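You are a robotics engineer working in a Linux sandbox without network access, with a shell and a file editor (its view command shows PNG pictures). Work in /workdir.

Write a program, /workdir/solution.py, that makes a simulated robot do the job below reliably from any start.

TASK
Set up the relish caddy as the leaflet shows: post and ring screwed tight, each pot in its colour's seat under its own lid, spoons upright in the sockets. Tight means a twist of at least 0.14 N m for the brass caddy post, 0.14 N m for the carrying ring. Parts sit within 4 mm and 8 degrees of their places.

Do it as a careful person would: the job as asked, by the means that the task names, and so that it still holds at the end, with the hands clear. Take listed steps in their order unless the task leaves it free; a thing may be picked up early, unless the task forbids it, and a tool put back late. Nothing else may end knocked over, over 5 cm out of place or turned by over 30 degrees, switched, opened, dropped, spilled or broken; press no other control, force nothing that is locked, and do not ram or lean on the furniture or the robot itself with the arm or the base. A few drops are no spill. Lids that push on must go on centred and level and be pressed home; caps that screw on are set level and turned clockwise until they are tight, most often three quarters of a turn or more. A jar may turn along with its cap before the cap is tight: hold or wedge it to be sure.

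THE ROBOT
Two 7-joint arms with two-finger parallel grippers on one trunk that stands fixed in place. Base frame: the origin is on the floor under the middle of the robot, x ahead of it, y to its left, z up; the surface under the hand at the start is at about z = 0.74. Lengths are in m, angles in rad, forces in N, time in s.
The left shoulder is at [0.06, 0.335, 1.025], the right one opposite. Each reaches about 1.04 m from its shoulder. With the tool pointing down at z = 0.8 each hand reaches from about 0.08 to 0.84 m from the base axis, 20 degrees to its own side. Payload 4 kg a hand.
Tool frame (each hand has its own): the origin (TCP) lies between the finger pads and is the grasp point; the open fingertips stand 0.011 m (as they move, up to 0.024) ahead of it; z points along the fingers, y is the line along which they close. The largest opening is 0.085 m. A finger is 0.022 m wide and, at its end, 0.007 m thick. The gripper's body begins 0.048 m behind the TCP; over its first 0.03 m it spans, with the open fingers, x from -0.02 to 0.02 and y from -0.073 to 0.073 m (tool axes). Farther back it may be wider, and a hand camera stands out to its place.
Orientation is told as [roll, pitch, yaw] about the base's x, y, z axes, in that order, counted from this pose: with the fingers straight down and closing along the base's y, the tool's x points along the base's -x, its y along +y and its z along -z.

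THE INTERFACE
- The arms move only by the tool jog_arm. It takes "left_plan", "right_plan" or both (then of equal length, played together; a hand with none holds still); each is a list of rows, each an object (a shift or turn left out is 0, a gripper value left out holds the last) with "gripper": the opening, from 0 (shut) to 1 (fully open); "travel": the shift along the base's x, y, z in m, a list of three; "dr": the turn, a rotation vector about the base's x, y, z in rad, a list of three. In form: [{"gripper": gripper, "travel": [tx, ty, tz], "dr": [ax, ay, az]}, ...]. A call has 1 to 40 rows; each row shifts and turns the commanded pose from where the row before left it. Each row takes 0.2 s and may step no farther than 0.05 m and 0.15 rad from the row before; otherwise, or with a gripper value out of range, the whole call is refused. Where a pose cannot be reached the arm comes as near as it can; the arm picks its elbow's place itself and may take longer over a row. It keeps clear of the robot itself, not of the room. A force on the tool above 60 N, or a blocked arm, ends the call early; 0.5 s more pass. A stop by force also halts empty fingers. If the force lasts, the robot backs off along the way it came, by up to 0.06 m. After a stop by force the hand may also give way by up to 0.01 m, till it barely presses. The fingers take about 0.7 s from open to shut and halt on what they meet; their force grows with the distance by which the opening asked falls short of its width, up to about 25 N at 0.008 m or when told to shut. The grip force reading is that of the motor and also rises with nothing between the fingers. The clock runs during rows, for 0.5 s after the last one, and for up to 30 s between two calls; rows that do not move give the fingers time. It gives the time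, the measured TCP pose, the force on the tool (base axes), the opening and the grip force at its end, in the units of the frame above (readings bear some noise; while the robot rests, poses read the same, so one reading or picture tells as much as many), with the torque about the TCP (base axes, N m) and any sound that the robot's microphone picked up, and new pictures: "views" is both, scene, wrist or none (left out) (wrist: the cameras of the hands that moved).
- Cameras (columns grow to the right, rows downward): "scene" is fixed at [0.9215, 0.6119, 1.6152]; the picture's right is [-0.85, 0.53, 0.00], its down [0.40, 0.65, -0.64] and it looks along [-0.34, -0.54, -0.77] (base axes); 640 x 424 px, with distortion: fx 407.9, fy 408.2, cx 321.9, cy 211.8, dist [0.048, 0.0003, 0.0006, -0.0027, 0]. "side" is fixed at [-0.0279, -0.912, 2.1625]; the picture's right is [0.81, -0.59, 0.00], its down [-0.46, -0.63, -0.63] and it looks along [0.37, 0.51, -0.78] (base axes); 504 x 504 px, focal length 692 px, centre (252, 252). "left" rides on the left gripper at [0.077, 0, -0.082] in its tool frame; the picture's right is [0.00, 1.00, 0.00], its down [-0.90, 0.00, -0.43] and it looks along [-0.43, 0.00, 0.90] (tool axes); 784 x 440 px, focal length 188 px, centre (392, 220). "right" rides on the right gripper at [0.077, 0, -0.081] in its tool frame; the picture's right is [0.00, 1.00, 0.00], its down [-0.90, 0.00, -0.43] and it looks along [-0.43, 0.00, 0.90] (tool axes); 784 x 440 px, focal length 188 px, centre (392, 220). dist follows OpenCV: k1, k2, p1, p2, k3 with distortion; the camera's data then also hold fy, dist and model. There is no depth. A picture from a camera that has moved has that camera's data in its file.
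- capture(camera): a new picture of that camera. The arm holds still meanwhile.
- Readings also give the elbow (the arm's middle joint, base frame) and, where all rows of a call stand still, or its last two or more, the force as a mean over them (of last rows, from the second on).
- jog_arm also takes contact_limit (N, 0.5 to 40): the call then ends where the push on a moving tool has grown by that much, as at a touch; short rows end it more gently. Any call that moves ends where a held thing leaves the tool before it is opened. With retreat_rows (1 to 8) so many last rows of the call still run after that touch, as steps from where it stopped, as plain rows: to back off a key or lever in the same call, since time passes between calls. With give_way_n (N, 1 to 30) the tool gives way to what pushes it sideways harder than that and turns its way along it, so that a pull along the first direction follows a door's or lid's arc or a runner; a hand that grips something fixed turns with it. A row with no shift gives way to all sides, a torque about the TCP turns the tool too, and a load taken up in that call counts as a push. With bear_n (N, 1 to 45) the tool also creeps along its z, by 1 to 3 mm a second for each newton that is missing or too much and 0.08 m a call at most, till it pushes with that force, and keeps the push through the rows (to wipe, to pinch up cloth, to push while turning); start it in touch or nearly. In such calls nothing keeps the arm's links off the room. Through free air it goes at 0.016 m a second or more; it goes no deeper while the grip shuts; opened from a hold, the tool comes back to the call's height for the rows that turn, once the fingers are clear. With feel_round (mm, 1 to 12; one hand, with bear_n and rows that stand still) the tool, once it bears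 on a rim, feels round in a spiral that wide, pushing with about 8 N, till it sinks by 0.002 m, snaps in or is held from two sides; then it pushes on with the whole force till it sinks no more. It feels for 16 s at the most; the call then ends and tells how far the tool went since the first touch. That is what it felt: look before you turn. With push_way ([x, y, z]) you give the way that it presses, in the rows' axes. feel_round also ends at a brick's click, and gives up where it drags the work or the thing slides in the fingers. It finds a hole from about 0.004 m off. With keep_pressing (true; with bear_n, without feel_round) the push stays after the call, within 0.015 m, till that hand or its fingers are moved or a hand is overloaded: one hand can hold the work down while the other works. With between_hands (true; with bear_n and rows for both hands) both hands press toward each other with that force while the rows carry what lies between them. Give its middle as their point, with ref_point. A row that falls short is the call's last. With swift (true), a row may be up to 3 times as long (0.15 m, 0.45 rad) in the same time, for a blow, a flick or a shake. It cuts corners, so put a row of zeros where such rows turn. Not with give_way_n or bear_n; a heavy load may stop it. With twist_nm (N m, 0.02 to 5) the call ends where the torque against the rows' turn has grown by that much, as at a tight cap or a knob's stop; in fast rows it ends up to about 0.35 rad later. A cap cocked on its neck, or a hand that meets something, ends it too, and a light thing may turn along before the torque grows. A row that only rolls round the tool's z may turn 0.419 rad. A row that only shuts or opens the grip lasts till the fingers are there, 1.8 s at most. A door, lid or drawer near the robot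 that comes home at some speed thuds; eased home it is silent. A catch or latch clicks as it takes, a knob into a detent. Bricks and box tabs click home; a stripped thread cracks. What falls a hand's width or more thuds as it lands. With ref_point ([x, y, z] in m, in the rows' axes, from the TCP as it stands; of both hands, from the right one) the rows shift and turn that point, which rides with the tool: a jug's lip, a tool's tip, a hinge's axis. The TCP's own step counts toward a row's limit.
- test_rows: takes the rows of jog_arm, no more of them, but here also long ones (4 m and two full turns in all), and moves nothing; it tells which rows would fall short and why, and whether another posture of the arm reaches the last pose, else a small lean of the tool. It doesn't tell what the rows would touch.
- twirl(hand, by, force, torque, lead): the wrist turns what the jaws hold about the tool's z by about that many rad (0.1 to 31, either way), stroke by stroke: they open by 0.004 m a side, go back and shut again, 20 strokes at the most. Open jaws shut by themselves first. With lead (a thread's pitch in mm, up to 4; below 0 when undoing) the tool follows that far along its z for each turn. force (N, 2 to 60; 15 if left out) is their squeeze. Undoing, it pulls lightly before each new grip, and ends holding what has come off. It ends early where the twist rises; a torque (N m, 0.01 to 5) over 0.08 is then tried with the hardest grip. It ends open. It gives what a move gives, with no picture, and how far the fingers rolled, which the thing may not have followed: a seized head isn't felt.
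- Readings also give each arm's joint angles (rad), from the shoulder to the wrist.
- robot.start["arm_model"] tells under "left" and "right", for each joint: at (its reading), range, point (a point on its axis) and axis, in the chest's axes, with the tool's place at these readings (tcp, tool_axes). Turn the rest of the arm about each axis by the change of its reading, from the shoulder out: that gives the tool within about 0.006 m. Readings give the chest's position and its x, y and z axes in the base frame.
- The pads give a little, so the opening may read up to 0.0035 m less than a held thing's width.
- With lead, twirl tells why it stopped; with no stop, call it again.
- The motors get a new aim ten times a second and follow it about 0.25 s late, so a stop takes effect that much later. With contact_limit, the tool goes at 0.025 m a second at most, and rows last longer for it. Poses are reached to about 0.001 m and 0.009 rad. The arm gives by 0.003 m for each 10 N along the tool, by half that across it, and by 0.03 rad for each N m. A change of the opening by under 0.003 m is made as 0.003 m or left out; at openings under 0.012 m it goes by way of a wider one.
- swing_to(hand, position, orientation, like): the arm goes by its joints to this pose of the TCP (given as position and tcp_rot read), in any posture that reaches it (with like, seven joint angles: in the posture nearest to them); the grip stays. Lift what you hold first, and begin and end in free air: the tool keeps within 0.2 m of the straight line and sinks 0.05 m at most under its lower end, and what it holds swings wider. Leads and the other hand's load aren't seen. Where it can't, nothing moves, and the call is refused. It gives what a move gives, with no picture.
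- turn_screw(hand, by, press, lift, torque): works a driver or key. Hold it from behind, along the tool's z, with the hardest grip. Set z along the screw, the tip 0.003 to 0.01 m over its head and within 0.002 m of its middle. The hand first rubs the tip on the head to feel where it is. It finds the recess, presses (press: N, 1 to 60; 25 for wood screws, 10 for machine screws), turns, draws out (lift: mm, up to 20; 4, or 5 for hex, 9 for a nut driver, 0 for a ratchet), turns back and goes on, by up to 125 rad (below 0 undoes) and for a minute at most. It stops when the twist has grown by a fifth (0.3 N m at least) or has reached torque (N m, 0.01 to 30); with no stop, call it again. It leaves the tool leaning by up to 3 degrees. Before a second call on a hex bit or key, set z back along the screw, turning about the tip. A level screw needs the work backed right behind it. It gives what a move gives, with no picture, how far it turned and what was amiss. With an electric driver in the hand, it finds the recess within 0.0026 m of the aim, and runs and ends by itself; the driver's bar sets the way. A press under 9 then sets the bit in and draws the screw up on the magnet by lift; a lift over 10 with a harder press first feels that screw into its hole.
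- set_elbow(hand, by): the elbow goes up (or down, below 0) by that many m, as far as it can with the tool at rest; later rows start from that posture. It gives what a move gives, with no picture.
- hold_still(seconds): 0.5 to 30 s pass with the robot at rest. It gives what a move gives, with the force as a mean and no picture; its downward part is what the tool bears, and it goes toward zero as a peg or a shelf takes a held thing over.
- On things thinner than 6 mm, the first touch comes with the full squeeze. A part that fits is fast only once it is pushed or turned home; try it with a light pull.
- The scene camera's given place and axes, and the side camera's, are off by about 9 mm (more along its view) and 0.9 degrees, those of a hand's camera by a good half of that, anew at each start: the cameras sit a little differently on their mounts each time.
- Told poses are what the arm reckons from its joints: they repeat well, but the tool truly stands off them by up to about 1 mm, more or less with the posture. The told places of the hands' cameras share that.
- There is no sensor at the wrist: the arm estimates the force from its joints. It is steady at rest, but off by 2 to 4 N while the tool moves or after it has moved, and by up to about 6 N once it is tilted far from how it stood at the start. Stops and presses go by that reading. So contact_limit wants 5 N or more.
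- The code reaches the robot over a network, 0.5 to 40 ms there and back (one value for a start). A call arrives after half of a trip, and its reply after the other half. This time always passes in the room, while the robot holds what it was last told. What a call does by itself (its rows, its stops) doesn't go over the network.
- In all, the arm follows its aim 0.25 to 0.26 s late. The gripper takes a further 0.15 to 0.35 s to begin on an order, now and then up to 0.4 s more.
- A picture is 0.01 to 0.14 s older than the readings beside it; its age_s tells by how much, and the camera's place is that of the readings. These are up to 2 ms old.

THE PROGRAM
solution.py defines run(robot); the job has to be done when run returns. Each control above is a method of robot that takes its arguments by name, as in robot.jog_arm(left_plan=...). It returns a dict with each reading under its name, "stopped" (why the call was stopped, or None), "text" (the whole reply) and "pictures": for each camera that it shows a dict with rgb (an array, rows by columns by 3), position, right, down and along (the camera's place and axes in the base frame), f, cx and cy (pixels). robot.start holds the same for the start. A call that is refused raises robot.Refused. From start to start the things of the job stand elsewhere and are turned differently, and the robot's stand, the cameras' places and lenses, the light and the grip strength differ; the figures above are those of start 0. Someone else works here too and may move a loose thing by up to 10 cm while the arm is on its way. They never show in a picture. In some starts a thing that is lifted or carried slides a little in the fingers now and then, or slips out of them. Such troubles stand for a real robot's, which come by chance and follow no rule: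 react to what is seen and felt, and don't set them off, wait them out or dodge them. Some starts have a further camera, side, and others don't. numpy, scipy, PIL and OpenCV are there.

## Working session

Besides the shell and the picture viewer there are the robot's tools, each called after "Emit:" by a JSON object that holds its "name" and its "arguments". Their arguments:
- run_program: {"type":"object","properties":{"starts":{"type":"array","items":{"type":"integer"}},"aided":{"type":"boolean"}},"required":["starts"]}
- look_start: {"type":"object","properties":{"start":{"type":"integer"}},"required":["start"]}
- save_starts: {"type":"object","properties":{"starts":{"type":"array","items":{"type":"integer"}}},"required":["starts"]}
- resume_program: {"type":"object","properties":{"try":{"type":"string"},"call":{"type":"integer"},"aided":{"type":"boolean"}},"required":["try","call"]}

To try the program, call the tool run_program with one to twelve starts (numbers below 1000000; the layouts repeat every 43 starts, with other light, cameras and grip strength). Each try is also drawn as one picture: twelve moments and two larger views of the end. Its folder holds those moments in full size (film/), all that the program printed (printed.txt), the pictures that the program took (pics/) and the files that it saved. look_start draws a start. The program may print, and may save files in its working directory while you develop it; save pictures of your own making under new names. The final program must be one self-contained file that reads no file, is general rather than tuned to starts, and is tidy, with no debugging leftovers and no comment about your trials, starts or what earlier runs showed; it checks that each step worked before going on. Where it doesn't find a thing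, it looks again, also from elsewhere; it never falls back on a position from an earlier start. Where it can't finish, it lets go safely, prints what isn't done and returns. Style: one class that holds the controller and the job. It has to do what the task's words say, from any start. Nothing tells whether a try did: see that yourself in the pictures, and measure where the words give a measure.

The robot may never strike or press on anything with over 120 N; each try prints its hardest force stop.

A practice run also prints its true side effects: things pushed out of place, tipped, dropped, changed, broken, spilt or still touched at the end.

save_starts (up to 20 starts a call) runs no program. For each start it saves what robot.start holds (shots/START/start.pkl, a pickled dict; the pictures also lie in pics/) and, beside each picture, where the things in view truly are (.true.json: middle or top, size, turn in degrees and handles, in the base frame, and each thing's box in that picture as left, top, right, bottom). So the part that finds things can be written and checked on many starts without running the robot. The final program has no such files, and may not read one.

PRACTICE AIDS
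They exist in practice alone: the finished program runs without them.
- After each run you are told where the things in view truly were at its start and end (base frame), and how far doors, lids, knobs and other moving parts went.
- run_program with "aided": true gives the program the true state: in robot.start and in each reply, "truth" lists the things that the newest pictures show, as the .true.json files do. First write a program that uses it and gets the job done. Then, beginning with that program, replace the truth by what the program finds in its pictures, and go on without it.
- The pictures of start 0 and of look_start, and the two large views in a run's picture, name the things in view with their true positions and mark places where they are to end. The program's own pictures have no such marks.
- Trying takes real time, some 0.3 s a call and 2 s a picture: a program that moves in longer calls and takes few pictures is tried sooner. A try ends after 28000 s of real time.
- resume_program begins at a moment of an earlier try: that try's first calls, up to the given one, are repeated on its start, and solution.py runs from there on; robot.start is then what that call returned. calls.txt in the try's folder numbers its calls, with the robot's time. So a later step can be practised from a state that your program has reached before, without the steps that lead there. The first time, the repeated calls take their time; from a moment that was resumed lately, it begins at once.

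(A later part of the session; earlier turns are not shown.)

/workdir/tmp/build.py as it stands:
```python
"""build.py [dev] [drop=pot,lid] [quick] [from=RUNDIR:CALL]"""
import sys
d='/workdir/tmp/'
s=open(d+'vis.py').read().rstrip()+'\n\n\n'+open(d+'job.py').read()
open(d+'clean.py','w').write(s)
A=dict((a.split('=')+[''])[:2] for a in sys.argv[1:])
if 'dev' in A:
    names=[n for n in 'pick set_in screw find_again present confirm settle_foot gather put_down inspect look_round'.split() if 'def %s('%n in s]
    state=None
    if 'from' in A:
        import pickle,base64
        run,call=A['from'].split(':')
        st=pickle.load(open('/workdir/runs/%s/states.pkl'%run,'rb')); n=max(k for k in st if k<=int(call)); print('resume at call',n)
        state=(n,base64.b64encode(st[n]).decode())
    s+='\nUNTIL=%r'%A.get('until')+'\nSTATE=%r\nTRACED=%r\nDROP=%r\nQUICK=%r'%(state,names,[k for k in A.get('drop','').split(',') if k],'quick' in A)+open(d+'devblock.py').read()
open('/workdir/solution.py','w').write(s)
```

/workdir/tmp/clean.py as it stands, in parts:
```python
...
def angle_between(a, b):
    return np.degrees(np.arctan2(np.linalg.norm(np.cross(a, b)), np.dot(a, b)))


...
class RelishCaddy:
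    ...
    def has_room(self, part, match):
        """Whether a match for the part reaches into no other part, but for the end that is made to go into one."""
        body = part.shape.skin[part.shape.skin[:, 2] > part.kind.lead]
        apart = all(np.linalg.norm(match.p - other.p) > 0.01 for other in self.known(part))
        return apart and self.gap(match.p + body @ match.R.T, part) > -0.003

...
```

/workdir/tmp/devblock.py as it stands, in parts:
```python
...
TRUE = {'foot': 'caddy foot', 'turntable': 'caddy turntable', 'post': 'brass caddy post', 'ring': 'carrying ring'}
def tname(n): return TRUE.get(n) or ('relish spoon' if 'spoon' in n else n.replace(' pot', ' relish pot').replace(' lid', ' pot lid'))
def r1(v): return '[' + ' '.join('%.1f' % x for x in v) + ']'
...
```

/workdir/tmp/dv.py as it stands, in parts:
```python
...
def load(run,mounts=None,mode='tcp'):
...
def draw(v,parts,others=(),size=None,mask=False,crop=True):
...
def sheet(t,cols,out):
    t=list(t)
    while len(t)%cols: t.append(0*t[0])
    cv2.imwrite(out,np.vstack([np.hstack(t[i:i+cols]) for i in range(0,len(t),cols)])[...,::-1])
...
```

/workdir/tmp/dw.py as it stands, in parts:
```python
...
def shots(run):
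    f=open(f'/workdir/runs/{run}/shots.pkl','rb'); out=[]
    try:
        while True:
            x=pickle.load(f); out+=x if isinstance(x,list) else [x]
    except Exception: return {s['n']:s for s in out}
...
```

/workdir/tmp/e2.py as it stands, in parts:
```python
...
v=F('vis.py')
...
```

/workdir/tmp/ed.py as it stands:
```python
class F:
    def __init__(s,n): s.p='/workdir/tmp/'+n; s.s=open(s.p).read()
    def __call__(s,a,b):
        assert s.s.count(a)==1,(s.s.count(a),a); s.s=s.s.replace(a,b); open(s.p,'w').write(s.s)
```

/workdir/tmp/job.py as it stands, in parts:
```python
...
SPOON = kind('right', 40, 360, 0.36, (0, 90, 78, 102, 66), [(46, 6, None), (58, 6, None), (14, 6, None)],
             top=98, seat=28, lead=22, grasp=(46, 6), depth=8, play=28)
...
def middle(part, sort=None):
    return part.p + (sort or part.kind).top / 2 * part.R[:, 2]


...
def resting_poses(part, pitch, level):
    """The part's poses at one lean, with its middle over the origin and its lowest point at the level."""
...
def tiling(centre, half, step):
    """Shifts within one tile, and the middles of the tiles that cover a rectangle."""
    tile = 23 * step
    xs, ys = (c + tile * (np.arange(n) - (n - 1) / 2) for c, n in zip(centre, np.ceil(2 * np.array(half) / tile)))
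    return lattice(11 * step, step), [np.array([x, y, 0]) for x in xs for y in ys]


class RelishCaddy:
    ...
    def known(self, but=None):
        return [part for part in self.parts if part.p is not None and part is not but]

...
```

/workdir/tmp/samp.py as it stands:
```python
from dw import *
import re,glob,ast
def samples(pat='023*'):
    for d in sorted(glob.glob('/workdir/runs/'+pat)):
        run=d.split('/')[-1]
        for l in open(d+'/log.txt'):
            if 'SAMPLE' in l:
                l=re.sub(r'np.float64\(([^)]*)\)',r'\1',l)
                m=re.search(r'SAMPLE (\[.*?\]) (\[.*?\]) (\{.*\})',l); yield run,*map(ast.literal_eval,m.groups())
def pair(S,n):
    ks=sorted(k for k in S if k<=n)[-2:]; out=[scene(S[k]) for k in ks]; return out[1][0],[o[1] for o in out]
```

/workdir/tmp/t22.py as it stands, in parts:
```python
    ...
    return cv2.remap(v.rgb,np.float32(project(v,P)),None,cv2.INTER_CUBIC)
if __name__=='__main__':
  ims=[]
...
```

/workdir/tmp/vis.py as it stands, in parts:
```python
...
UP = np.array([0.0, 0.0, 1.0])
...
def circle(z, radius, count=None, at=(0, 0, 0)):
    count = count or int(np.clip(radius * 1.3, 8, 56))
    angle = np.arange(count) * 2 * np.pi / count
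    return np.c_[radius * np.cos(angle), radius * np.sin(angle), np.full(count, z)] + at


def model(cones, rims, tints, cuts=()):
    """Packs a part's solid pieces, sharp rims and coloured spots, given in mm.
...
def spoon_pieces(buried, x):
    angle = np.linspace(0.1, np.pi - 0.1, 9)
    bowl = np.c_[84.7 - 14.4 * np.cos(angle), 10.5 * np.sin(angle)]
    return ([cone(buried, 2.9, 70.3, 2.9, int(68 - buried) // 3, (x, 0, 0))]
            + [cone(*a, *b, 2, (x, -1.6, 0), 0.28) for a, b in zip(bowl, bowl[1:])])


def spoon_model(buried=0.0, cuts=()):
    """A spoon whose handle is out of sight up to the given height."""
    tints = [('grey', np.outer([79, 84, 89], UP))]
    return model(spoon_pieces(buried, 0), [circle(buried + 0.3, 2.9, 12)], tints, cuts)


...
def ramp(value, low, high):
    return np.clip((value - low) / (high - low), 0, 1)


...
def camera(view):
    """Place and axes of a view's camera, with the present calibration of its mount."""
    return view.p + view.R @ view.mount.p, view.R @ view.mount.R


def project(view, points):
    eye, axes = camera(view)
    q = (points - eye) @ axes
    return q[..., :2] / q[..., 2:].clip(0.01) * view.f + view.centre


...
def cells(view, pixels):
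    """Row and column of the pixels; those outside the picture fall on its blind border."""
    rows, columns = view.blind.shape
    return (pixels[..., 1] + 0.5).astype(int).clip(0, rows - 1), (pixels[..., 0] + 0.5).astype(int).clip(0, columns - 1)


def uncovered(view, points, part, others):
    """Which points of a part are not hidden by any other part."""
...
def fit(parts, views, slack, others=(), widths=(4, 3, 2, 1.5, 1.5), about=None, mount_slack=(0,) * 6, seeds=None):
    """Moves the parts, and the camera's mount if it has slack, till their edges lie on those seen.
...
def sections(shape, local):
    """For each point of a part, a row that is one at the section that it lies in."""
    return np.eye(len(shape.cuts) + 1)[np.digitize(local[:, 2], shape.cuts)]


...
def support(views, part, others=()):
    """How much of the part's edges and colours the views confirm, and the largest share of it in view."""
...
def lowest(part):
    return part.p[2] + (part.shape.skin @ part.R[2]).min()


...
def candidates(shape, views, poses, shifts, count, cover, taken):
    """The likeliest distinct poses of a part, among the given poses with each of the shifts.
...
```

```bash
cd /workdir/tmp; cat o1.txt; echo; cat o2.txt
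```

```text
0 off0.00 | T 0.60 d1 p79 k1 low0.739 tilt88 sh1.00 True t0.97 | F 0.36 d103 p79 k7 low0.744 tilt75 sh0.79 True t0.97 23s
1 off0.00 | T 0.51 d1 p101 k8 low0.742 tilt101 sh1.00 True t0.97 | F 0.35 d52 p79 k4 low0.745 tilt80 sh0.85 True t0.97 27s
2 off0.00 | T 0.51 d2 p101 k0 low0.736 tilt104 sh1.00 True t0.97 | F 0.40 d54 p79 k7 low0.750 tilt83 sh1.00 True t0.97 22s
3 off0.00 | T 0.58 d2 p101 k4 low0.735 tilt106 sh1.00 True t0.97 | F 0.45 d34 p79 k5 low0.746 tilt83 sh0.88 True t0.97 27s
4 off0.00 | T 0.58 d3 p79 k0 low0.738 tilt84 sh1.00 True t0.97 | F 0.40 d72 p90 k1 low0.743 tilt90 sh1.00 True t0.97 28s
5 off0.00 | T 0.51 d3 p90 k0 low0.738 tilt85 sh1.00 True t0.97 | F 0.37 d67 p79 k7 low0.742 tilt76 sh0.72 True t0.97 21s
6 off0.00 | T 0.47 d2 p101 k1 low0.732 tilt106 sh1.00 True t0.97 | F 0.40 d53 p79 k3 low0.743 tilt80 sh1.00 True t0.97 21s
7 off0.00 | T 0.55 d3 p90 k0 low0.739 tilt85 sh1.00 True t0.97 | F 0.42 d72 p79 k6 low0.746 tilt81 sh0.92 True t0.97 29s
8 off0.00 | T 0.45 d3 p90 k0 low0.736 tilt102 sh1.00 True t0.97 | F 0.42 d102 p79 k4 low0.742 tilt76 sh1.00 True t0.97 29s
9 off0.00 | T 0.48 d2 p90 k0 low0.736 tilt102 sh1.00 True t0.97 | F 0.39 d50 p90 k8 low0.749 tilt86 sh1.00 True t0.97 30s
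10 off0.00 | T 0.51 d2 p101 k5 low0.737 tilt112 sh1.00 True t0.97 | F 0.38 d19 p79 k8 low0.749 tilt79 sh1.00 True t0.97 34s
11 off0.00 | T 0.58 d3 p90 k3 low0.740 tilt86 sh1.00 True t0.97 | F 0.48 d14 p90 k5 low0.740 tilt95 sh0.68 True t0.97 28s
12 off0.00 | T 0.57 d0 p90 k1 low0.743 tilt88 sh1.00 True t0.97 | F 0.33 d148 p79 k8 low0.744 tilt78 sh0.65 False t0.97 34s
13 off0.00 | T 0.50 d3 p90 k0 low0.735 tilt91 sh1.00 True t0.96 | F 0.44 d103 p90 k4 low0.743 tilt85 sh0.79 True t0.97 21s
14 off0.00 | T - | F 0.47 d88 p101 k0 low0.732 tilt102 sh0.81 True t0.80 22s
15 off0.00 | T 0.52 d1 p90 k1 low0.734 tilt94 sh1.00 True t0.97 | F 0.50 d98 p90 k6 low0.739 tilt93 sh0.67 True t0.80 25s
16 off0.00 | T 0.60 d2 p79 k1 low0.732 tilt79 sh1.00 True t0.97 | F 0.37 d155 p79 k7 low0.742 tilt79 sh0.53 True t0.88 35s
17 off0.00 | T 0.43 d1 p90 k5 low0.734 tilt95 sh1.00 True t0.97 | F 0.38 d16 p101 k2 low0.744 tilt104 sh0.94 True t0.97 36s
18 off0.00 | T 0.57 d2 p90 k0 low0.745 tilt95 sh1.00 True t0.97 | F 0.43 d72 p101 k2 low0.739 tilt104 sh1.00 True t0.97 24s
19 off0.00 | T 0.56 d2 p90 k0 low0.739 tilt86 sh1.00 True t0.97 | F 0.42 d67 p79 k5 low0.744 tilt79 sh0.95 True t0.97 20s
20 off0.00 | T - | F 0.35 d105 p79 k5 low0.741 tilt82 sh0.82 True t0.97 33s

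0 off0.00 | T 0.50 d2 p79 k0 low0.740 tilt87 sh1.00 True t0.97 | F 0.52 d31 p79 k8 low0.748 tilt81 sh0.77 True t0.87 22s
1 off0.00 | T 0.48 d1 p101 k1 low0.739 tilt104 sh1.00 True t0.92 | F 0.51 d54 p101 k4 low0.751 tilt94 sh0.94 True t0.97 24s
2 off0.00 | T 0.53 d2 p101 k4 low0.736 tilt104 sh1.00 True t0.93 | F 0.46 d50 p79 k5 low0.743 tilt83 sh0.96 True t0.97 22s
3 off0.00 | T - | F 0.45 d46 p79 k7 low0.743 tilt79 sh0.87 True t0.97 26s
4 off0.00 | T 0.59 d2 p79 k2 low0.739 tilt87 sh1.00 True t0.97 | F 0.54 d72 p90 k1 low0.740 tilt92 sh1.00 True t0.97 24s
5 off0.00 | T 0.53 d4 p90 k4 low0.742 tilt88 sh1.00 True t0.97 | F 0.44 d15 p101 k4 low0.742 tilt103 sh1.00 True t0.97 20s
6 off0.00 | T 0.37 d1 p101 k1 low0.738 tilt102 sh1.00 True t0.97 | F 0.37 d73 p79 k6 low0.745 tilt77 sh0.75 True t0.97 19s
7 off0.00 | T 0.50 d1 p79 k0 low0.733 tilt82 sh1.00 True t0.97 | F 0.45 d20 p79 k9 low0.741 tilt78 sh0.92 True t0.97 28s
8 off0.00 | T 0.46 d1 p101 k4 low0.737 tilt103 sh0.84 True t0.96 | F 0.48 d42 p101 k9 low0.745 tilt101 sh0.67 True t0.96 27s
9 off0.00 | T - | F 0.60 d110 p90 k3 low0.733 tilt94 sh1.00 True t0.97 28s
10 off0.00 | T - | F 0.48 d12 p90 k0 low0.734 tilt96 sh0.94 True t0.92 31s
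11 off0.00 | T 0.58 d3 p90 k3 low0.741 tilt89 sh0.70 True t0.93 | F 0.50 d14 p90 k4 low0.737 tilt87 sh0.86 True t0.97 26s
12 off0.00 | T 0.53 d0 p90 k1 low0.737 tilt82 sh1.00 True t0.97 | F 0.46 d116 p90 k6 low0.738 tilt89 sh0.45 True t0.91 35s
13 off0.00 | T 0.52 d3 p90 k3 low0.736 tilt89 sh0.88 True t0.95 | F 0.35 d187 p90 k9 low0.742 tilt86 sh0.55 True t0.97 18s
14 off0.00 | T - | F 0.43 d172 p79 k7 low0.744 tilt83 sh0.83 True t0.97 19s
15 off0.00 | T - | F 0.50 d157 p90 k1 low0.739 tilt93 sh0.81 True t0.97 16s
16 off0.00 | T - | F 0.45 d93 p101 k8 low0.738 tilt102 sh1.00 True t0.95 29s
17 off0.00 | T 0.48 d4 p90 k6 low0.734 tilt93 sh1.00 True t0.94 | F 0.52 d22 p101 k2 low0.733 tilt106 sh0.41 True t0.80 27s
18 off0.00 | T 0.40 d4 p101 k5 low0.743 tilt99 sh0.87 True t0.96 | F 0.44 d46 p90 k2 low0.737 tilt93 sh0.47 True t0.80 25s
19 off0.00 | T - | F 0.42 d173 p90 k9 low0.741 tilt84 sh0.95 True t0.96 14s
20 off0.00 | T - | F 0.68 d174 p90 k8 low0.738 tilt86 sh0.52 True t0.80 29s
21 off0.00 | T 0.45 d2 p90 k0 low0.734 tilt95 sh1.00 True t0.97 | F 0.42 d102 p79 k2 low0.740 tilt80 sh0.79 True t0.97 29s
22 off0.00 | T 0.18 d3 p79 k6 low0.736 tilt92 sh0.65 True t0.97 | F 0.44 d163 p79 k9 low0.741 tilt76 sh1.00 True t0.97 14s
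23 off0.00 | T 0.42 d2 p101 k0 low0.743 tilt98 sh1.00 True t0.97 | F 0.37 d62 p90 k2 low0.744 tilt80 sh0.87 True t0.97 22s
```

```bash
cd /workdir/tmp; sleep 45; cat > t27.py <<'E'
"""cache of fitted candidates with all four views round the true spot"""
from samp import *
last=None; lo,hi=map(int,sys.argv[1:3]); out={}
for i,(run,ns,lp,T) in enumerate(samples()):
    if not lo<=i<hi: continue
    if run!=last: S=shots(run); last=run
    job,vs=pair(S,ns[3]); part=[s for s in job.spoons if s.p is None][-1]; part.shape=spoon_model(0,(35,70))
    centre=np.array(T['centre']); shifts,tiles=tiling(centre[:2],(0.13,0.13),0.002); res=[]
    for pitch,level in [(90,.741),(101,.741),(79,.743)]:
        poses=[(tile+p,R) for p,R in resting_poses(part,pitch,level) for tile in tiles]
        res+=[(g.p,g.R) for g in candidates(part.shape,vs,poses,shifts,14,[],[])]
    out[i]=res
pickle.dump(out,open('cand%d.pkl'%lo,'wb'))
E
(python3 t27.py 0 12 & python3 t27.py 12 24; wait)
cat > t28.py <<'E'
from samp import *
C={**pickle.load(open('cand0.pkl','rb')),**pickle.load(open('cand12.pkl','rb'))}
last=None; ims=[]
for i,(run,ns,lp,T) in enumerate(samples()):
    if i not in (0,2,4,7,8,11,12,13,15,16,18,19): continue
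    if run!=last: S=shots(run); last=run
    job,vs=pair(S,ns[3]); part=[s for s in job.spoons if s.p is None][-1]; shape=spoon_model(0,(35,70)); res=[]
    lying=[np.array(t['centre']) for t in vs[0].truth+vs[1].truth if t['name']=='relish spoon' and t['tilt']>20]+[np.array(T['centre'])]
    for p,R in C[i]:
        g=Record(shape=shape,p=p,R=R); fit([g],vs,[0.01,0.01,0.008,0.2,0.2,0.2],job.known(part),widths=(5,4,3,2,1.5,1.5)); sc=support(vs,g,job.known(part))
        c=middle(g,SPOON); res.append((sc.merit,min(np.linalg.norm(c-l) for l in lying),np.linalg.norm(c-T['centre']),g))
    for r in (max([r for r in res if r[2]<0.006],key=lambda r:r[0]),max([r for r in res if r[1]>0.012],key=lambda r:r[0])):
        im=draw(vs[1],[r[3]],size=260); cv2.putText(im,'%d %.2f'%(i,r[0]),(2,14),0,.5,(255,255,0)); ims.append(im)
sheet(ims,6,'a.png')
E
python3 t28.py
```

```text
(no output)
```

View /workdir/tmp/a.png

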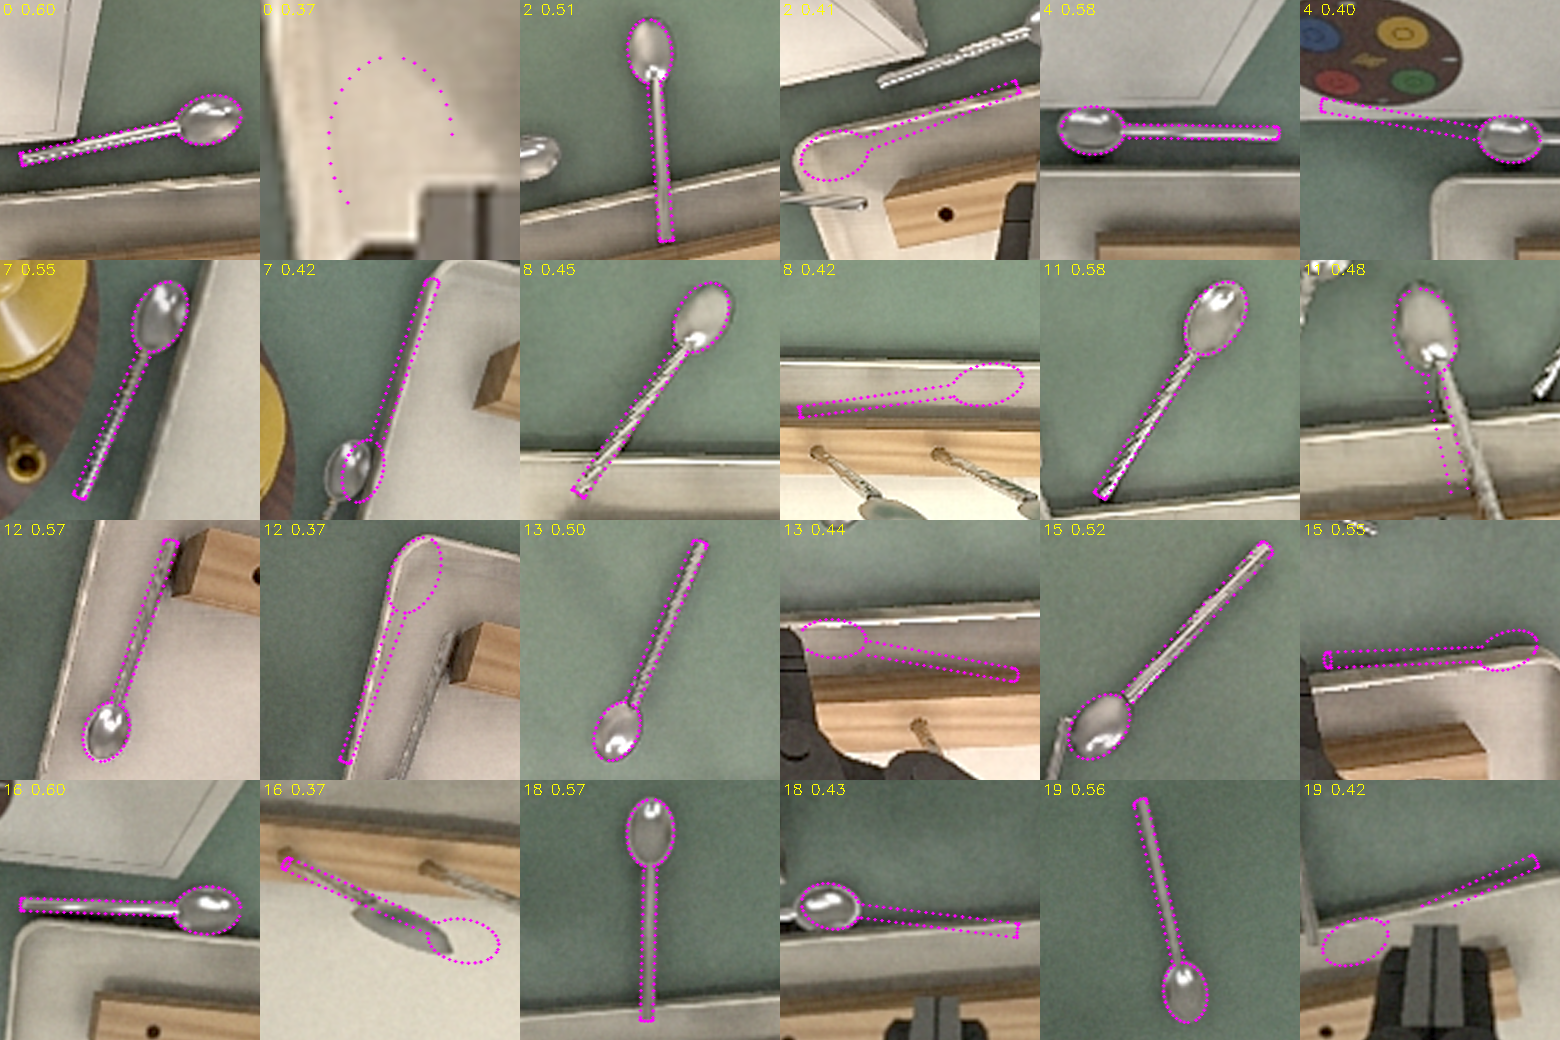

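```bash
cd /workdir/tmp; cat > t29.py <<'E'
from samp import *
C={**pickle.load(open('cand0.pkl','rb')),**pickle.load(open('cand12.pkl','rb'))}
last=None; out={}
for i,(run,ns,lp,T) in enumerate(samples()):
    if run!=last: S=shots(run); last=run
    job,vs=pair(S,ns[3]); part=[s for s in job.spoons if s.p is None][-1]; shape=spoon_model(0,(35,70)); res=[]
    lying=[np.array(t['centre']) for t in vs[0].truth+vs[1].truth if t['name']=='relish spoon' and t['tilt']>20]+[np.array(T['centre'])]
    for p,R in C[i]:
        g=Record(shape=shape,p=p,R=R); fit([g],vs,[0.01,0.01,0.008,0.2,0.2,0.2],job.known(part),widths=(5,4,3,2,1.5,1.5)); sc=support(vs,g,job.known(part))
        c=middle(g,SPOON); res.append((sc.merit,min(np.linalg.norm(c-l) for l in lying),np.linalg.norm(c-T['centre']),g.p,g.R))
    out[i]=res
pickle.dump(out,open('fitted.pkl','wb'))
E
python3 t29.py
cat > t30.py <<'E'
from samp import *
def odd(image,k=45):
    log=np.log(image+8); back=np.log(cv2.medianBlur(np.uint8(image),k).astype(np.float32)+8); d=log-back
    m=d.mean(2); c=np.linalg.norm(d-m[...,None],axis=2)
    return ramp(np.hypot(m/2.5,c),0.03,0.10)
if __name__=='__main__':
  last=None; ims=[]
  for i,(run,ns,lp,T) in enumerate(samples()):
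    if i not in (3,7,12,18): continue
    S=shots(run); job,vs=pair(S,ns[3]); v=vs[1]; ims+=[v.rgb,np.uint8(255*odd(v.image))[...,None].repeat(3,2)]
  sheet(ims,2,'a.png')
E
python3 t30.py
```

```text
(no output)
```

View /workdir/tmp/a.png

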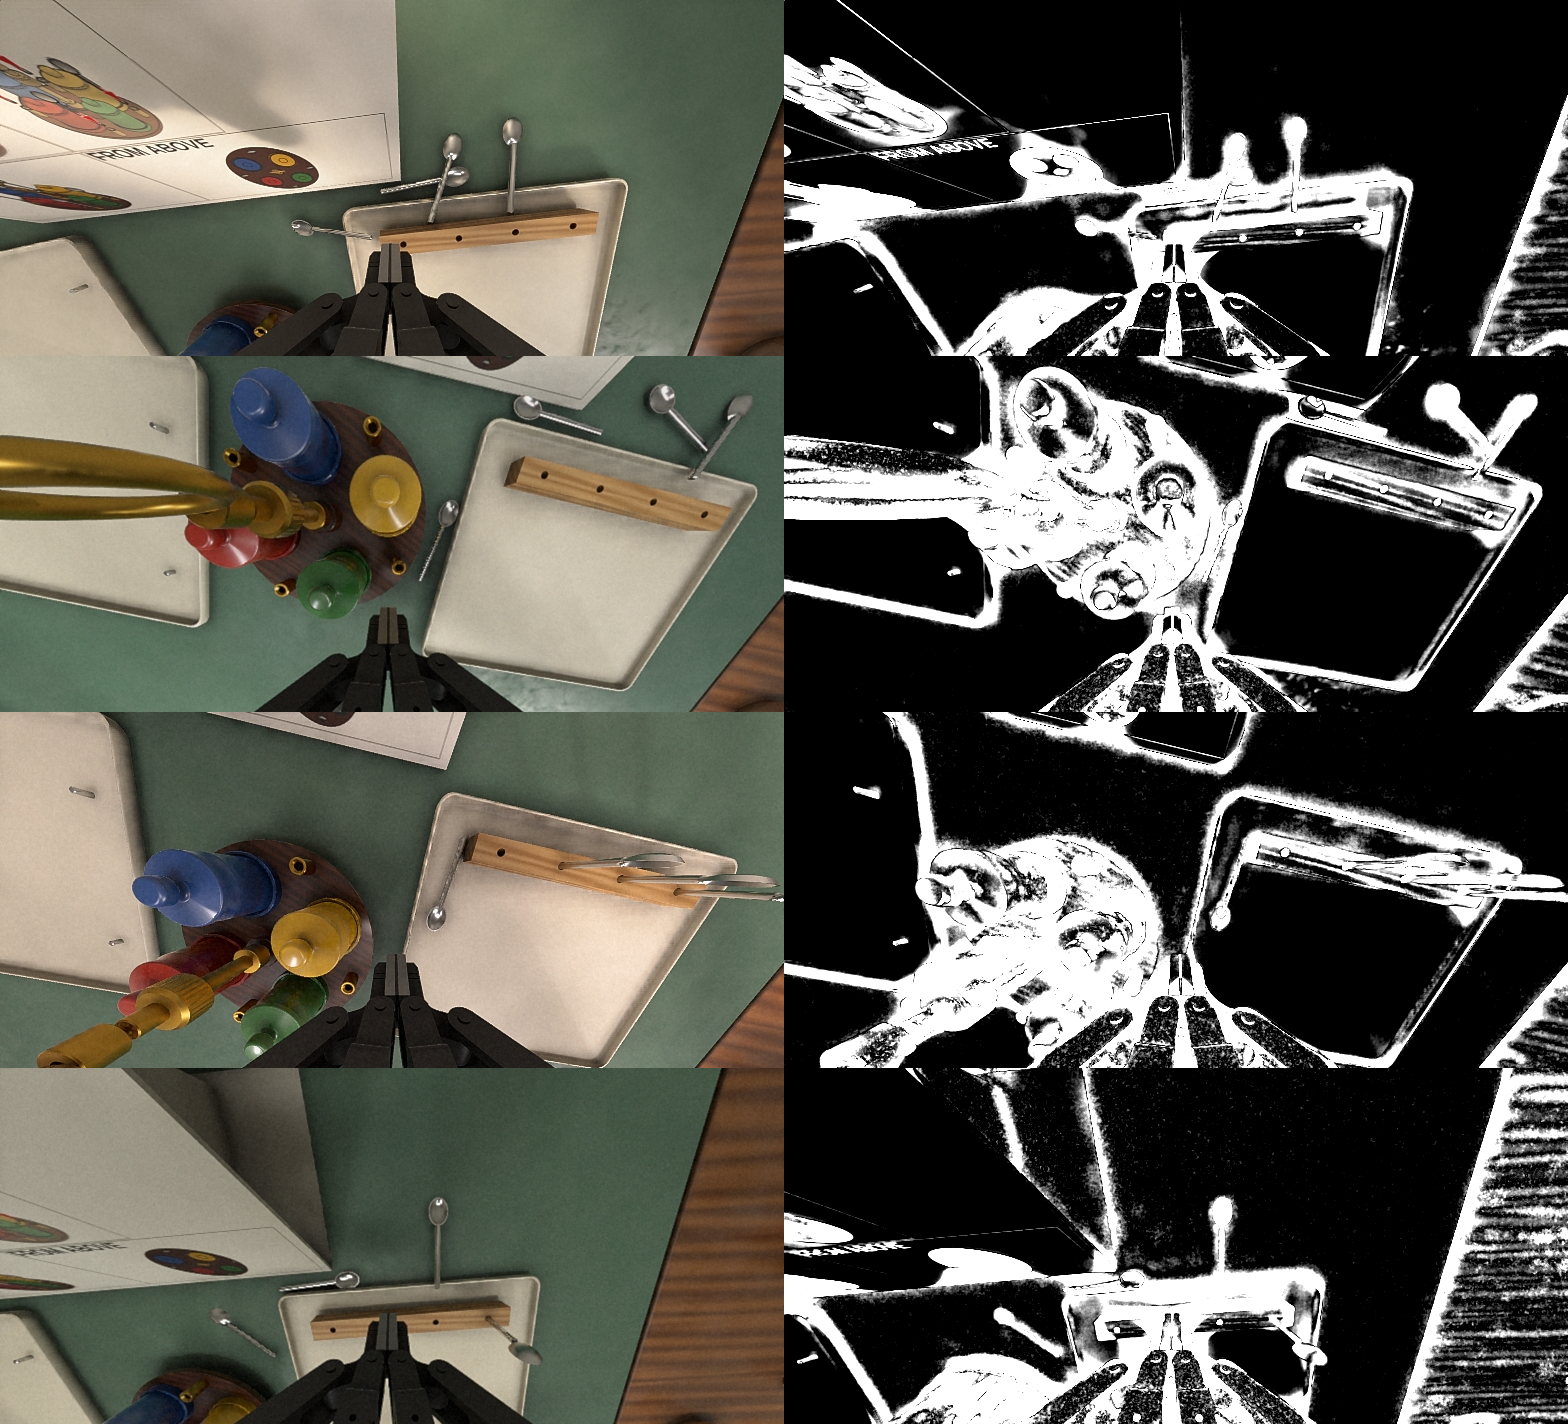

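```bash
cd /workdir/tmp; cat > t31.py <<'E'
from samp import *
Fi=pickle.load(open('fitted.pkl','rb'))
def colour(v,P):
    u=np.float32(project(v,P)); l=np.log(cv2.remap(v.image,u.reshape(1,-1,2),None,cv2.INTER_LINEAR)[0]+8).reshape(*P.shape[:-1],3)
    return l-0.6*l.mean(-1,keepdims=True)
def feats(vs,p,R,others):
    z=np.r_[np.linspace(4,64,12),76,80,84,88,92]*1e-3; w=np.r_[[2.9]*12,8.4,9.9,10.5,10.2,9]*1e-3
    E=[];G=[];W=[];EN=[]
    for v in vs:
        axis=p+z[:,None]*R[:,2]; side=np.cross(R[:,2],axis-camera(v)[0]); side/=np.linalg.norm(side,axis=1,keepdims=True)
        P=axis[:,None]+side[:,None]*(w[:,None]*[-1,-.45,.45,1]+np.array([-3,0,0,3])*1e-3)[...,None]
        c=colour(v,P); d=np.minimum(np.linalg.norm(c[:,0]-c[:,1],axis=1),np.linalg.norm(c[:,3]-c[:,2],axis=1))
        wh=cells(v,project(v,axis)); W.append(~v.blind[wh]&uncovered(v,axis,None,others)); E.append(ramp(d,0.04,0.14)); G.append(v.tints['grey'][wh]/255)
    E,G,W=map(np.array,(E,G,W)); secs=[slice(0,6),slice(6,12),slice(12,17)]
    f=lambda X:[(X*W)[:,s].sum()/max(W[:,s].sum(),4) for s in secs]
    return f(E),f(G),f(E*G)
last=None
for i,(run,ns,lp,T) in enumerate(samples()):
    if run!=last: S=shots(run); last=run
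    job,vs=pair(S,ns[3]); part=[s for s in job.spoons if s.p is None][-1]; res=[]
    for m,d,mine,p,R in Fi[i]:
        e,g,eg=feats(vs,p,R,job.known(part)); res.append((m*min(eg),m,d,mine,e,g,eg))
    good=max([r for r in res if r[3]<0.006],default=None); bad=max([r for r in res if r[2]>0.016],default=None)
    f=lambda r:'-' if r is None else '%.2f m%.2f d%.0f e%s g%s'%(r[0],r[1],r[2]*1e3,np.round(r[4],1),np.round(r[5],1))
    print(i,'T',f(good),'| F',f(bad))
E
python3 t31.py
```

```text
0 T 0.49 m0.59 d1 e[0.8 1.  1. ] g[1. 1. 1.] | F 0.12 m0.31 d100 e[0.9 0.4 0.9] g[0.7 1.  1. ]
1 T 0.40 m0.51 d1 e[0.8 1.  1. ] g[1. 1. 1.] | F 0.10 m0.25 d20 e[0.6 0.9 0.8] g[0.5 1.  1. ]
2 T 0.34 m0.51 d2 e[0.7 1.  1. ] g[1. 1. 1.] | F 0.11 m0.40 d54 e[1.  0.3 0.8] g[0.6 1.  1. ]
3 T 0.47 m0.58 d2 e[0.8 0.8 1. ] g[1. 1. 1.] | F 0.13 m0.35 d39 e[0.9 0.4 1. ] g[0.9 1.  1. ]
4 T 0.52 m0.57 d2 e[1.  1.  0.9] g[1. 1. 1.] | F 0.18 m0.40 d114 e[1.  0.5 1. ] g[0.5 1.  1. ]
5 T 0.51 m0.51 d3 e[1. 1. 1.] g[1. 1. 1.] | F 0.15 m0.34 d17 e[0.7 0.8 0.8] g[0.7 1.  1. ]
6 T 0.33 m0.47 d2 e[0.7 0.9 1. ] g[1. 1. 1.] | F 0.12 m0.33 d53 e[0.8 0.4 1. ] g[0.8 1.  1. ]
7 T 0.36 m0.55 d3 e[0.7 0.7 0.9] g[1. 1. 1.] | F 0.19 m0.42 d72 e[0.6 0.6 0.7] g[0.9 0.5 1. ]
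8 T 0.33 m0.44 d2 e[0.7 1.  1. ] g[1. 1. 1.] | F 0.09 m0.31 d108 e[1.  0.4 0.9] g[0.3 1.  1. ]
9 T 0.38 m0.48 d2 e[0.8 1.  1. ] g[1. 1. 1.] | F 0.16 m0.33 d35 e[1.  0.5 0.6] g[0.6 1.  1. ]
10 T 0.34 m0.51 d2 e[0.9 0.7 1. ] g[1. 1. 1.] | F 0.15 m0.38 d67 e[1.  0.6 0.8] g[0.4 1.  1. ]
11 T 0.45 m0.58 d3 e[0.8 0.8 1. ] g[1. 1. 1.] | F 0.17 m0.35 d27 e[1.  0.5 0.9] g[1. 1. 1.]
12 T 0.40 m0.57 d0 e[0.7 0.7 0.9] g[1. 1. 1.] | F 0.06 m0.37 d39 e[0.2 0.3 0.2] g[0.5 1.  1. ]
13 T 0.42 m0.50 d3 e[0.8 0.9 1. ] g[1. 1. 1.] | F 0.21 m0.31 d189 e[1.  1.  0.7] g[1. 1. 1.]
14 T - | F 0.23 m0.36 d100 e[1.  0.6 0.8] g[1. 1. 1.]
15 T 0.52 m0.52 d1 e[1. 1. 1.] g[1. 1. 1.] | F 0.32 m0.42 d102 e[0.8 1.  0.9] g[1. 1. 1.]
16 T 0.57 m0.60 d2 e[1. 1. 1.] g[1. 1. 1.] | F 0.16 m0.30 d72 e[0.8 1.  0.5] g[0.8 0.5 1. ]
17 T 0.34 m0.43 d1 e[0.8 1.  0.9] g[1. 1. 1.] | F 0.06 m0.33 d39 e[0.7 0.2 0.5] g[1. 1. 1.]
18 T 0.57 m0.57 d2 e[1. 1. 1.] g[1. 1. 1.] | F 0.22 m0.32 d71 e[0.7 1.  0.8] g[1.  0.8 1. ]
19 T 0.56 m0.56 d2 e[1. 1. 1.] g[1. 1. 1.] | F 0.16 m0.41 d61 e[1.  0.4 0.9] g[0.6 1.  1. ]
20 T - | F 0.06 m0.33 d106 e[0.2 0.2 0.2] g[1. 1. 1.]
21 T 0.41 m0.51 d1 e[0.9 0.8 1. ] g[1. 1. 1.] | F 0.32 m0.32 d163 e[1. 1. 1.] g[1. 1. 1.]
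22 T 0.44 m0.48 d4 e[1.  0.9 1. ] g[1. 1. 1.] | F 0.35 m0.47 d134 e[0.9 0.8 0.9] g[1.  0.8 1. ]
23 T 0.27 m0.56 d2 e[0.5 1.  1. ] g[1. 1. 1.] | F 0.14 m0.34 d75 e[1.  0.4 0.8] g[0.5 1.  1. ]
```

```bash
cd /workdir/tmp; python3 - <<'E'
from ed import F
v=F('vis.py')
v('''def model(cones, rims, tints, cuts=()):
    """Packs a part's solid pieces, sharp rims and coloured spots, given in mm.

    cuts are heights that divide it into sections, each of which has to be seen for a match to count.
    """''','''def model(cones, rims, tints):
    """Packs a part's solid pieces, sharp rims and coloured spots, given in mm."""''')
v('''cuts=np.multiply(cuts, 1e-3),''','''cuts=[], profile=None,''')
v('''def spoon_model(buried=0.0, cuts=()):
    """A spoon whose handle is out of sight up to the given height."""
    tints = [('grey', np.outer([79, 84, 89], UP))]
    return model(spoon_pieces(buried, 0), [circle(buried + 0.3, 2.9, 12)], tints, cuts)
''','''def spoon_model(buried=0.0):
    """A spoon whose handle is out of sight up to the given height."""
    return model(spoon_pieces(buried, 0), [circle(buried + 0.3, 2.9, 12)], [('grey', np.outer([79, 84, 89], UP))])


def stray_spoon_model():
    """A spoon among clutter: the bowl and both halves of the handle each have to stand out for a match to count."""
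    shape = spoon_model()
    shape.cuts = [0.035, 0.070]
    shape.profile = 1e-3 * np.array([(z, 2.9) for z in np.linspace(4, 64, 10)] + [(77, 8.9), (82, 10.3), (87, 10.3), (92, 9)])
    return shape
''')
v('''        image=image, tints=''','''        image=image, shades=np.log(image + 8) @ np.float32(np.eye(3) - 0.2), tints=''')
v('''def tint_score(view, part, shifts, others=()):
    """How well the part's colours show for each shift of it, and the share of its spots in view."""
''','''def sections(shape, heights):
    """For each height on a part, a row that is one at the section that it lies in."""
    return np.eye(len(shape.cuts) + 1)[np.digitize(heights, shape.cuts)]


def relief_score(view, part, shifts, others):
    """How well the weakest section of a grey part stands out from both its flanks, and the share of it in view."""
    heights, radii = part.shape.profile.T
    spine = part.p + np.outer(heights, part.R[:, 2])
    side = np.cross(part.R[:, 2], spine - camera(view)[0])
    offsets = np.c_[-radii - 0.003, -0.45 * radii, 0.45 * radii, radii + 0.003] / np.linalg.norm(side, axis=1)[:, None]
    where = cells(view, project(view, spine[:, None] + side[:, None] * offsets[..., None] + shifts[:, None, None]))
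    shades, member = view.shades[where], sections(part.shape, heights)
    contrast = np.linalg.norm(shades[:, :, ::3] - shades[:, :, 1:3], axis=3).min(2)
    relief = ramp(contrast, 0.04, 0.14) * view.tints['grey'][where][:, :, 1:3].mean(2) / 255
    shown = ~view.blind[where].any(2) & uncovered(view, spine, part, others)
    return ramp((((relief * shown) @ member + 0.3) / (shown @ member + 0.5)).min(1), 0.2, 0.9), shown.mean(1)


def tint_score(view, part, shifts, others=()):
    """How well the part's colours show for each shift of it, and the share of its spots in view."""
    if part.shape.profile is not None:
        return relief_score(view, part, shifts, others)
''')
v('''def sections(shape, local):
    """For each point of a part, a row that is one at the section that it lies in."""
    return np.eye(len(shape.cuts) + 1)[np.digitize(local[:, 2], shape.cuts)]


''','')
v('sections(part.shape, local[every])','sections(part.shape, local[every, 2])')
v('sections(part.shape, local[shown])','sections(part.shape, local[shown, 2])')
v('tried.clip(0.12 * len(part.shape.cuts) / 2 + 1e-6)','tried.clip(0.06 * len(part.shape.cuts) + 1e-6)')
E
python3 build.py
cat > t26.py <<'E'
from samp import *
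import clean
last=None; which=int(sys.argv[1]); lo,hi=map(int,sys.argv[2:4]); SL=[0.01,0.01,0.005,0.1,0.1,0.2]
for i,(run,ns,lp,T) in enumerate(samples()):
    if not lo<=i<hi: continue
    if run!=last: S=shots(run); last=run
    job,vs=pair(S,ns[min(which,3)]); part=[s for s in job.spoons if s.p is None][-1]; part.shape=stray_spoon_model()
    if which==4: vs+=pair(S,ns[2])[1]
    lying=[np.array(t['centre']) for v in vs for t in v.truth if t['name']=='relish spoon' and t['tilt']>20]+[np.array(T['centre'])]
    centre=np.array(lp if which<2 else T['centre']); t0=time.time(); h=0.02 if which==4 else 0.13
    shifts,tiles=tiling(centre[:2]+0.003,(h,h),0.002); res=[]
    for pitch,level in [(90,.741),(101,.741),(79,.743),(110,.741)][:3+(which==4)]:
        poses=[(tile+p,R) for p,R in resting_poses(part,pitch,level) for tile in tiles]
        for k,g in enumerate(candidates(part.shape,vs,poses,shifts,6,[],[])):
            fit([g],vs,SL,job.known(part),widths=(5,4,3,2,1.5,1.5)); sc=support(vs,g,job.known(part))
            c=middle(g,SPOON); d=min(np.linalg.norm(c-l) for l in lying); mine=np.linalg.norm(c-T['centre'])
            res.append((sc.merit,d,mine,pitch,k,lowest(g),angle_between(g.R[:,2],UP),sc.share,job.has_room(part,g),sc.tint))
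    good=max([r for r in res if r[2]<0.006],default=None); bad=max([r for r in res if r[1]>0.012],default=None)
    f=lambda r:'-' if r is None else '%.2f d%.0f p%d k%d low%.3f tilt%.0f sh%.2f %d t%.2f'%(r[0],r[1]*1e3,*r[3:])
    print(i,'off%.2f'%np.linalg.norm((centre-T['centre'])[:2]),T['tilt'],'| T',f(good),'| F',f(bad),'%.0fs'%(time.time()-t0),flush=True)
E
(timeout 560 python3 t26.py 3 0 24 > o1.txt &  timeout 560 python3 t26.py 4 0 24 > o2.txt; wait); cat o1.txt; echo; cat o2.txt
```

```text
0 off0.00 90 | T 0.61 d1 p90 k0 low0.740 tilt88 sh1.00 1 t0.98 | F 0.22 d133 p90 k4 low0.742 tilt89 sh0.81 1 t0.35 15s
1 off0.00 104 | T 0.49 d2 p101 k1 low0.743 tilt100 sh1.00 1 t0.68 | F 0.26 d172 p79 k3 low0.742 tilt81 sh0.50 1 t0.57 14s
2 off0.00 101 | T 0.49 d2 p101 k5 low0.738 tilt102 sh1.00 1 t0.67 | F 0.23 d141 p79 k4 low0.743 tilt82 sh0.79 1 t0.51 14s
3 off0.00 102 | T 0.58 d2 p101 k1 low0.735 tilt106 sh1.00 1 t0.84 | F 0.19 d21 p79 k5 low0.742 tilt79 sh0.86 1 t0.42 15s
4 off0.00 89 | T 0.55 d3 p79 k0 low0.738 tilt84 sh1.00 1 t0.89 | F 0.51 d13 p101 k0 low0.746 tilt97 sh1.00 1 t0.70 13s
5 off0.00 90 | T 0.54 d3 p79 k0 low0.738 tilt84 sh1.00 1 t1.00 | F 0.33 d71 p90 k3 low0.739 tilt92 sh0.79 1 t0.49 14s
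6 off0.00 100 | T 0.42 d2 p101 k1 low0.734 tilt105 sh1.00 1 t0.64 | F 0.28 d63 p90 k3 low0.741 tilt90 sh0.81 1 t0.46 13s
7 off0.00 90 | T 0.51 d4 p79 k1 low0.739 tilt84 sh1.00 1 t0.67 | F 0.30 d174 p79 k5 low0.744 tilt80 sh0.70 1 t0.57 11s
8 off0.00 100 | T 0.42 d2 p101 k0 low0.735 tilt104 sh1.00 1 t0.72 | F 0.29 d137 p90 k1 low0.743 tilt90 sh0.51 1 t0.57 13s
9 off0.00 100 | T 0.45 d4 p90 k0 low0.736 tilt99 sh0.99 1 t0.81 | F 0.25 d42 p90 k3 low0.737 tilt87 sh0.75 1 t0.42 13s
10 off0.00 109 | T 0.49 d2 p101 k5 low0.737 tilt111 sh1.00 1 t0.69 | F 0.22 d38 p90 k3 low0.742 tilt90 sh0.86 1 t0.40 14s
11 off0.00 90 | T 0.42 d3 p90 k0 low0.739 tilt85 sh0.98 1 t0.51 | F 0.28 d14 p90 k5 low0.741 tilt92 sh0.70 1 t0.41 15s
12 off0.00 90 | T 0.57 d0 p79 k0 low0.742 tilt88 sh1.00 1 t0.69 | F 0.28 d175 p101 k4 low0.753 tilt92 sh0.88 1 t0.57 14s
13 off0.00 90 | T 0.54 d2 p90 k0 low0.736 tilt91 sh1.00 1 t0.85 | F 0.34 d102 p101 k5 low0.749 tilt97 sh1.00 1 t0.63 17s
14 off0.00 85 | T - | F 0.37 d99 p79 k2 low0.745 tilt75 sh0.95 1 t0.74 18s
15 off0.00 90 | T 0.52 d1 p90 k0 low0.735 tilt95 sh1.00 1 t1.00 | F 0.28 d97 p79 k4 low0.742 tilt82 sh0.64 1 t0.55 16s
16 off0.00 90 | T 0.64 d4 p79 k0 low0.739 tilt84 sh0.85 1 t0.80 | F 0.25 d72 p101 k4 low0.744 tilt98 sh0.93 1 t0.49 14s
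17 off0.00 90 | T 0.31 d4 p101 k2 low0.735 tilt101 sh1.00 1 t0.50 | F 0.40 d13 p101 k1 low0.744 tilt100 sh0.95 1 t0.66 14s
18 off0.00 99 | T 0.57 d3 p101 k0 low0.743 tilt97 sh1.00 1 t0.96 | F 0.27 d74 p79 k4 low0.743 tilt79 sh0.86 1 t0.71 15s
19 off0.00 90 | T 0.56 d2 p90 k3 low0.739 tilt87 sh1.00 1 t1.00 | F 0.33 d44 p101 k3 low0.735 tilt104 sh0.86 1 t0.57 14s
20 off0.00 90 | T - | F 0.22 d92 p90 k1 low0.736 tilt92 sh0.52 1 t0.57 11s
21 off0.00 90 | T 0.53 d1 p90 k4 low0.736 tilt93 sh0.76 1 t0.76 | F 0.30 d147 p101 k0 low0.737 tilt104 sh0.80 1 t0.95 16s
22 off0.00 90 | T 0.41 d2 p79 k3 low0.738 tilt85 sh1.00 1 t0.91 | F 0.39 d159 p90 k2 low0.743 tilt88 sh0.49 1 t0.57 16s
23 off0.00 101 | T 0.40 d4 p101 k0 low0.745 tilt97 sh1.00 1 t0.48 | F 0.27 d145 p101 k3 low0.739 tilt98 sh0.75 1 t0.57 13s

0 off0.00 90 | T 0.51 d2 p79 k0 low0.740 tilt87 sh1.00 1 t0.89 | F 0.30 d15 p110 k1 low0.741 tilt107 sh1.00 1 t0.54 5s
1 off0.00 104 | T 0.54 d2 p101 k0 low0.742 tilt102 sh1.00 1 t0.77 | F - 2s
2 off0.00 101 | T 0.47 d2 p101 k1 low0.739 tilt102 sh1.00 1 t0.68 | F - 3s
3 off0.00 102 | T 0.53 d1 p101 k0 low0.738 tilt104 sh1.00 1 t0.76 | F 0.21 d12 p101 k2 low0.743 tilt99 sh1.00 1 t0.40 6s
4 off0.00 89 | T 0.50 d3 p90 k0 low0.739 tilt86 sh1.00 1 t0.83 | F 0.27 d13 p101 k0 low0.741 tilt103 sh1.00 1 t0.48 5s
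5 off0.00 90 | T 0.46 d3 p101 k0 low0.742 tilt89 sh1.00 1 t0.86 | F 0.14 d12 p110 k0 low0.734 tilt109 sh1.00 1 t0.33 2s
6 off0.00 100 | T 0.45 d1 p101 k0 low0.737 tilt103 sh1.00 1 t0.71 | F 0.10 d12 p90 k1 low0.742 tilt89 sh1.00 1 t0.31 2s
7 off0.00 90 | T 0.47 d2 p79 k0 low0.735 tilt83 sh1.00 1 t0.73 | F - 1s
8 off0.00 100 | T 0.43 d2 p101 k0 low0.737 tilt103 sh1.00 1 t0.70 | F 0.18 d14 p79 k2 low0.741 tilt75 sh1.00 1 t0.57 2s
9 off0.00 100 | T 0.47 d1 p101 k0 low0.736 tilt103 sh1.00 1 t0.72 | F 0.09 d21 p79 k3 low0.744 tilt78 sh1.00 1 t0.24 2s
10 off0.00 109 | T 0.32 d6 p110 k0 low0.741 tilt110 sh1.00 1 t0.55 | F 0.14 d30 p79 k2 low0.743 tilt81 sh1.00 1 t0.29 2s
11 off0.00 90 | T 0.54 d3 p90 k0 low0.739 tilt86 sh1.00 1 t0.63 | F 0.13 d13 p110 k0 low0.741 tilt104 sh1.00 1 t0.27 2s
12 off0.00 90 | T 0.31 d1 p90 k0 low0.742 tilt87 sh1.00 1 t0.40 | F - 1s
13 off0.00 90 | T 0.57 d1 p90 k0 low0.737 tilt90 sh1.00 1 t0.76 | F 0.08 d14 p79 k0 low0.737 tilt76 sh1.00 1 t0.20 1s
14 off0.00 85 | T 0.07 d1 p90 k1 low0.742 tilt88 sh1.00 1 t0.26 | F - 1s
15 off0.00 90 | T 0.50 d3 p101 k0 low0.736 tilt97 sh1.00 1 t0.86 | F 0.06 d28 p79 k1 low0.739 tilt80 sh1.00 1 t0.20 2s
16 off0.00 90 | T 0.50 d1 p90 k1 low0.736 tilt86 sh1.00 1 t0.70 | F 0.30 d19 p110 k0 low0.741 tilt111 sh0.93 1 t0.46 4s
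17 off0.00 90 | T 0.41 d1 p90 k0 low0.737 tilt93 sh1.00 1 t0.92 | F - 1s
18 off0.00 99 | T 0.53 d2 p101 k0 low0.742 tilt98 sh1.00 1 t0.99 | F - 2s
19 off0.00 90 | T 0.55 d2 p90 k0 low0.739 tilt87 sh1.00 1 t0.95 | F 0.17 d17 p110 k0 low0.744 tilt106 sh1.00 1 t0.43 1s
20 off0.00 90 | T - | F - 1s
21 off0.00 90 | T 0.45 d1 p90 k0 low0.736 tilt94 sh1.00 1 t0.75 | F - 1s
22 off0.00 90 | T 0.47 d2 p90 k0 low0.735 tilt93 sh1.00 1 t0.89 | F 0.16 d15 p110 k1 low0.738 tilt110 sh1.00 1 t0.34 1s
23 off0.00 101 | T 0.38 d2 p101 k0 low0.743 tilt98 sh1.00 1 t0.54 | F - 1s
```

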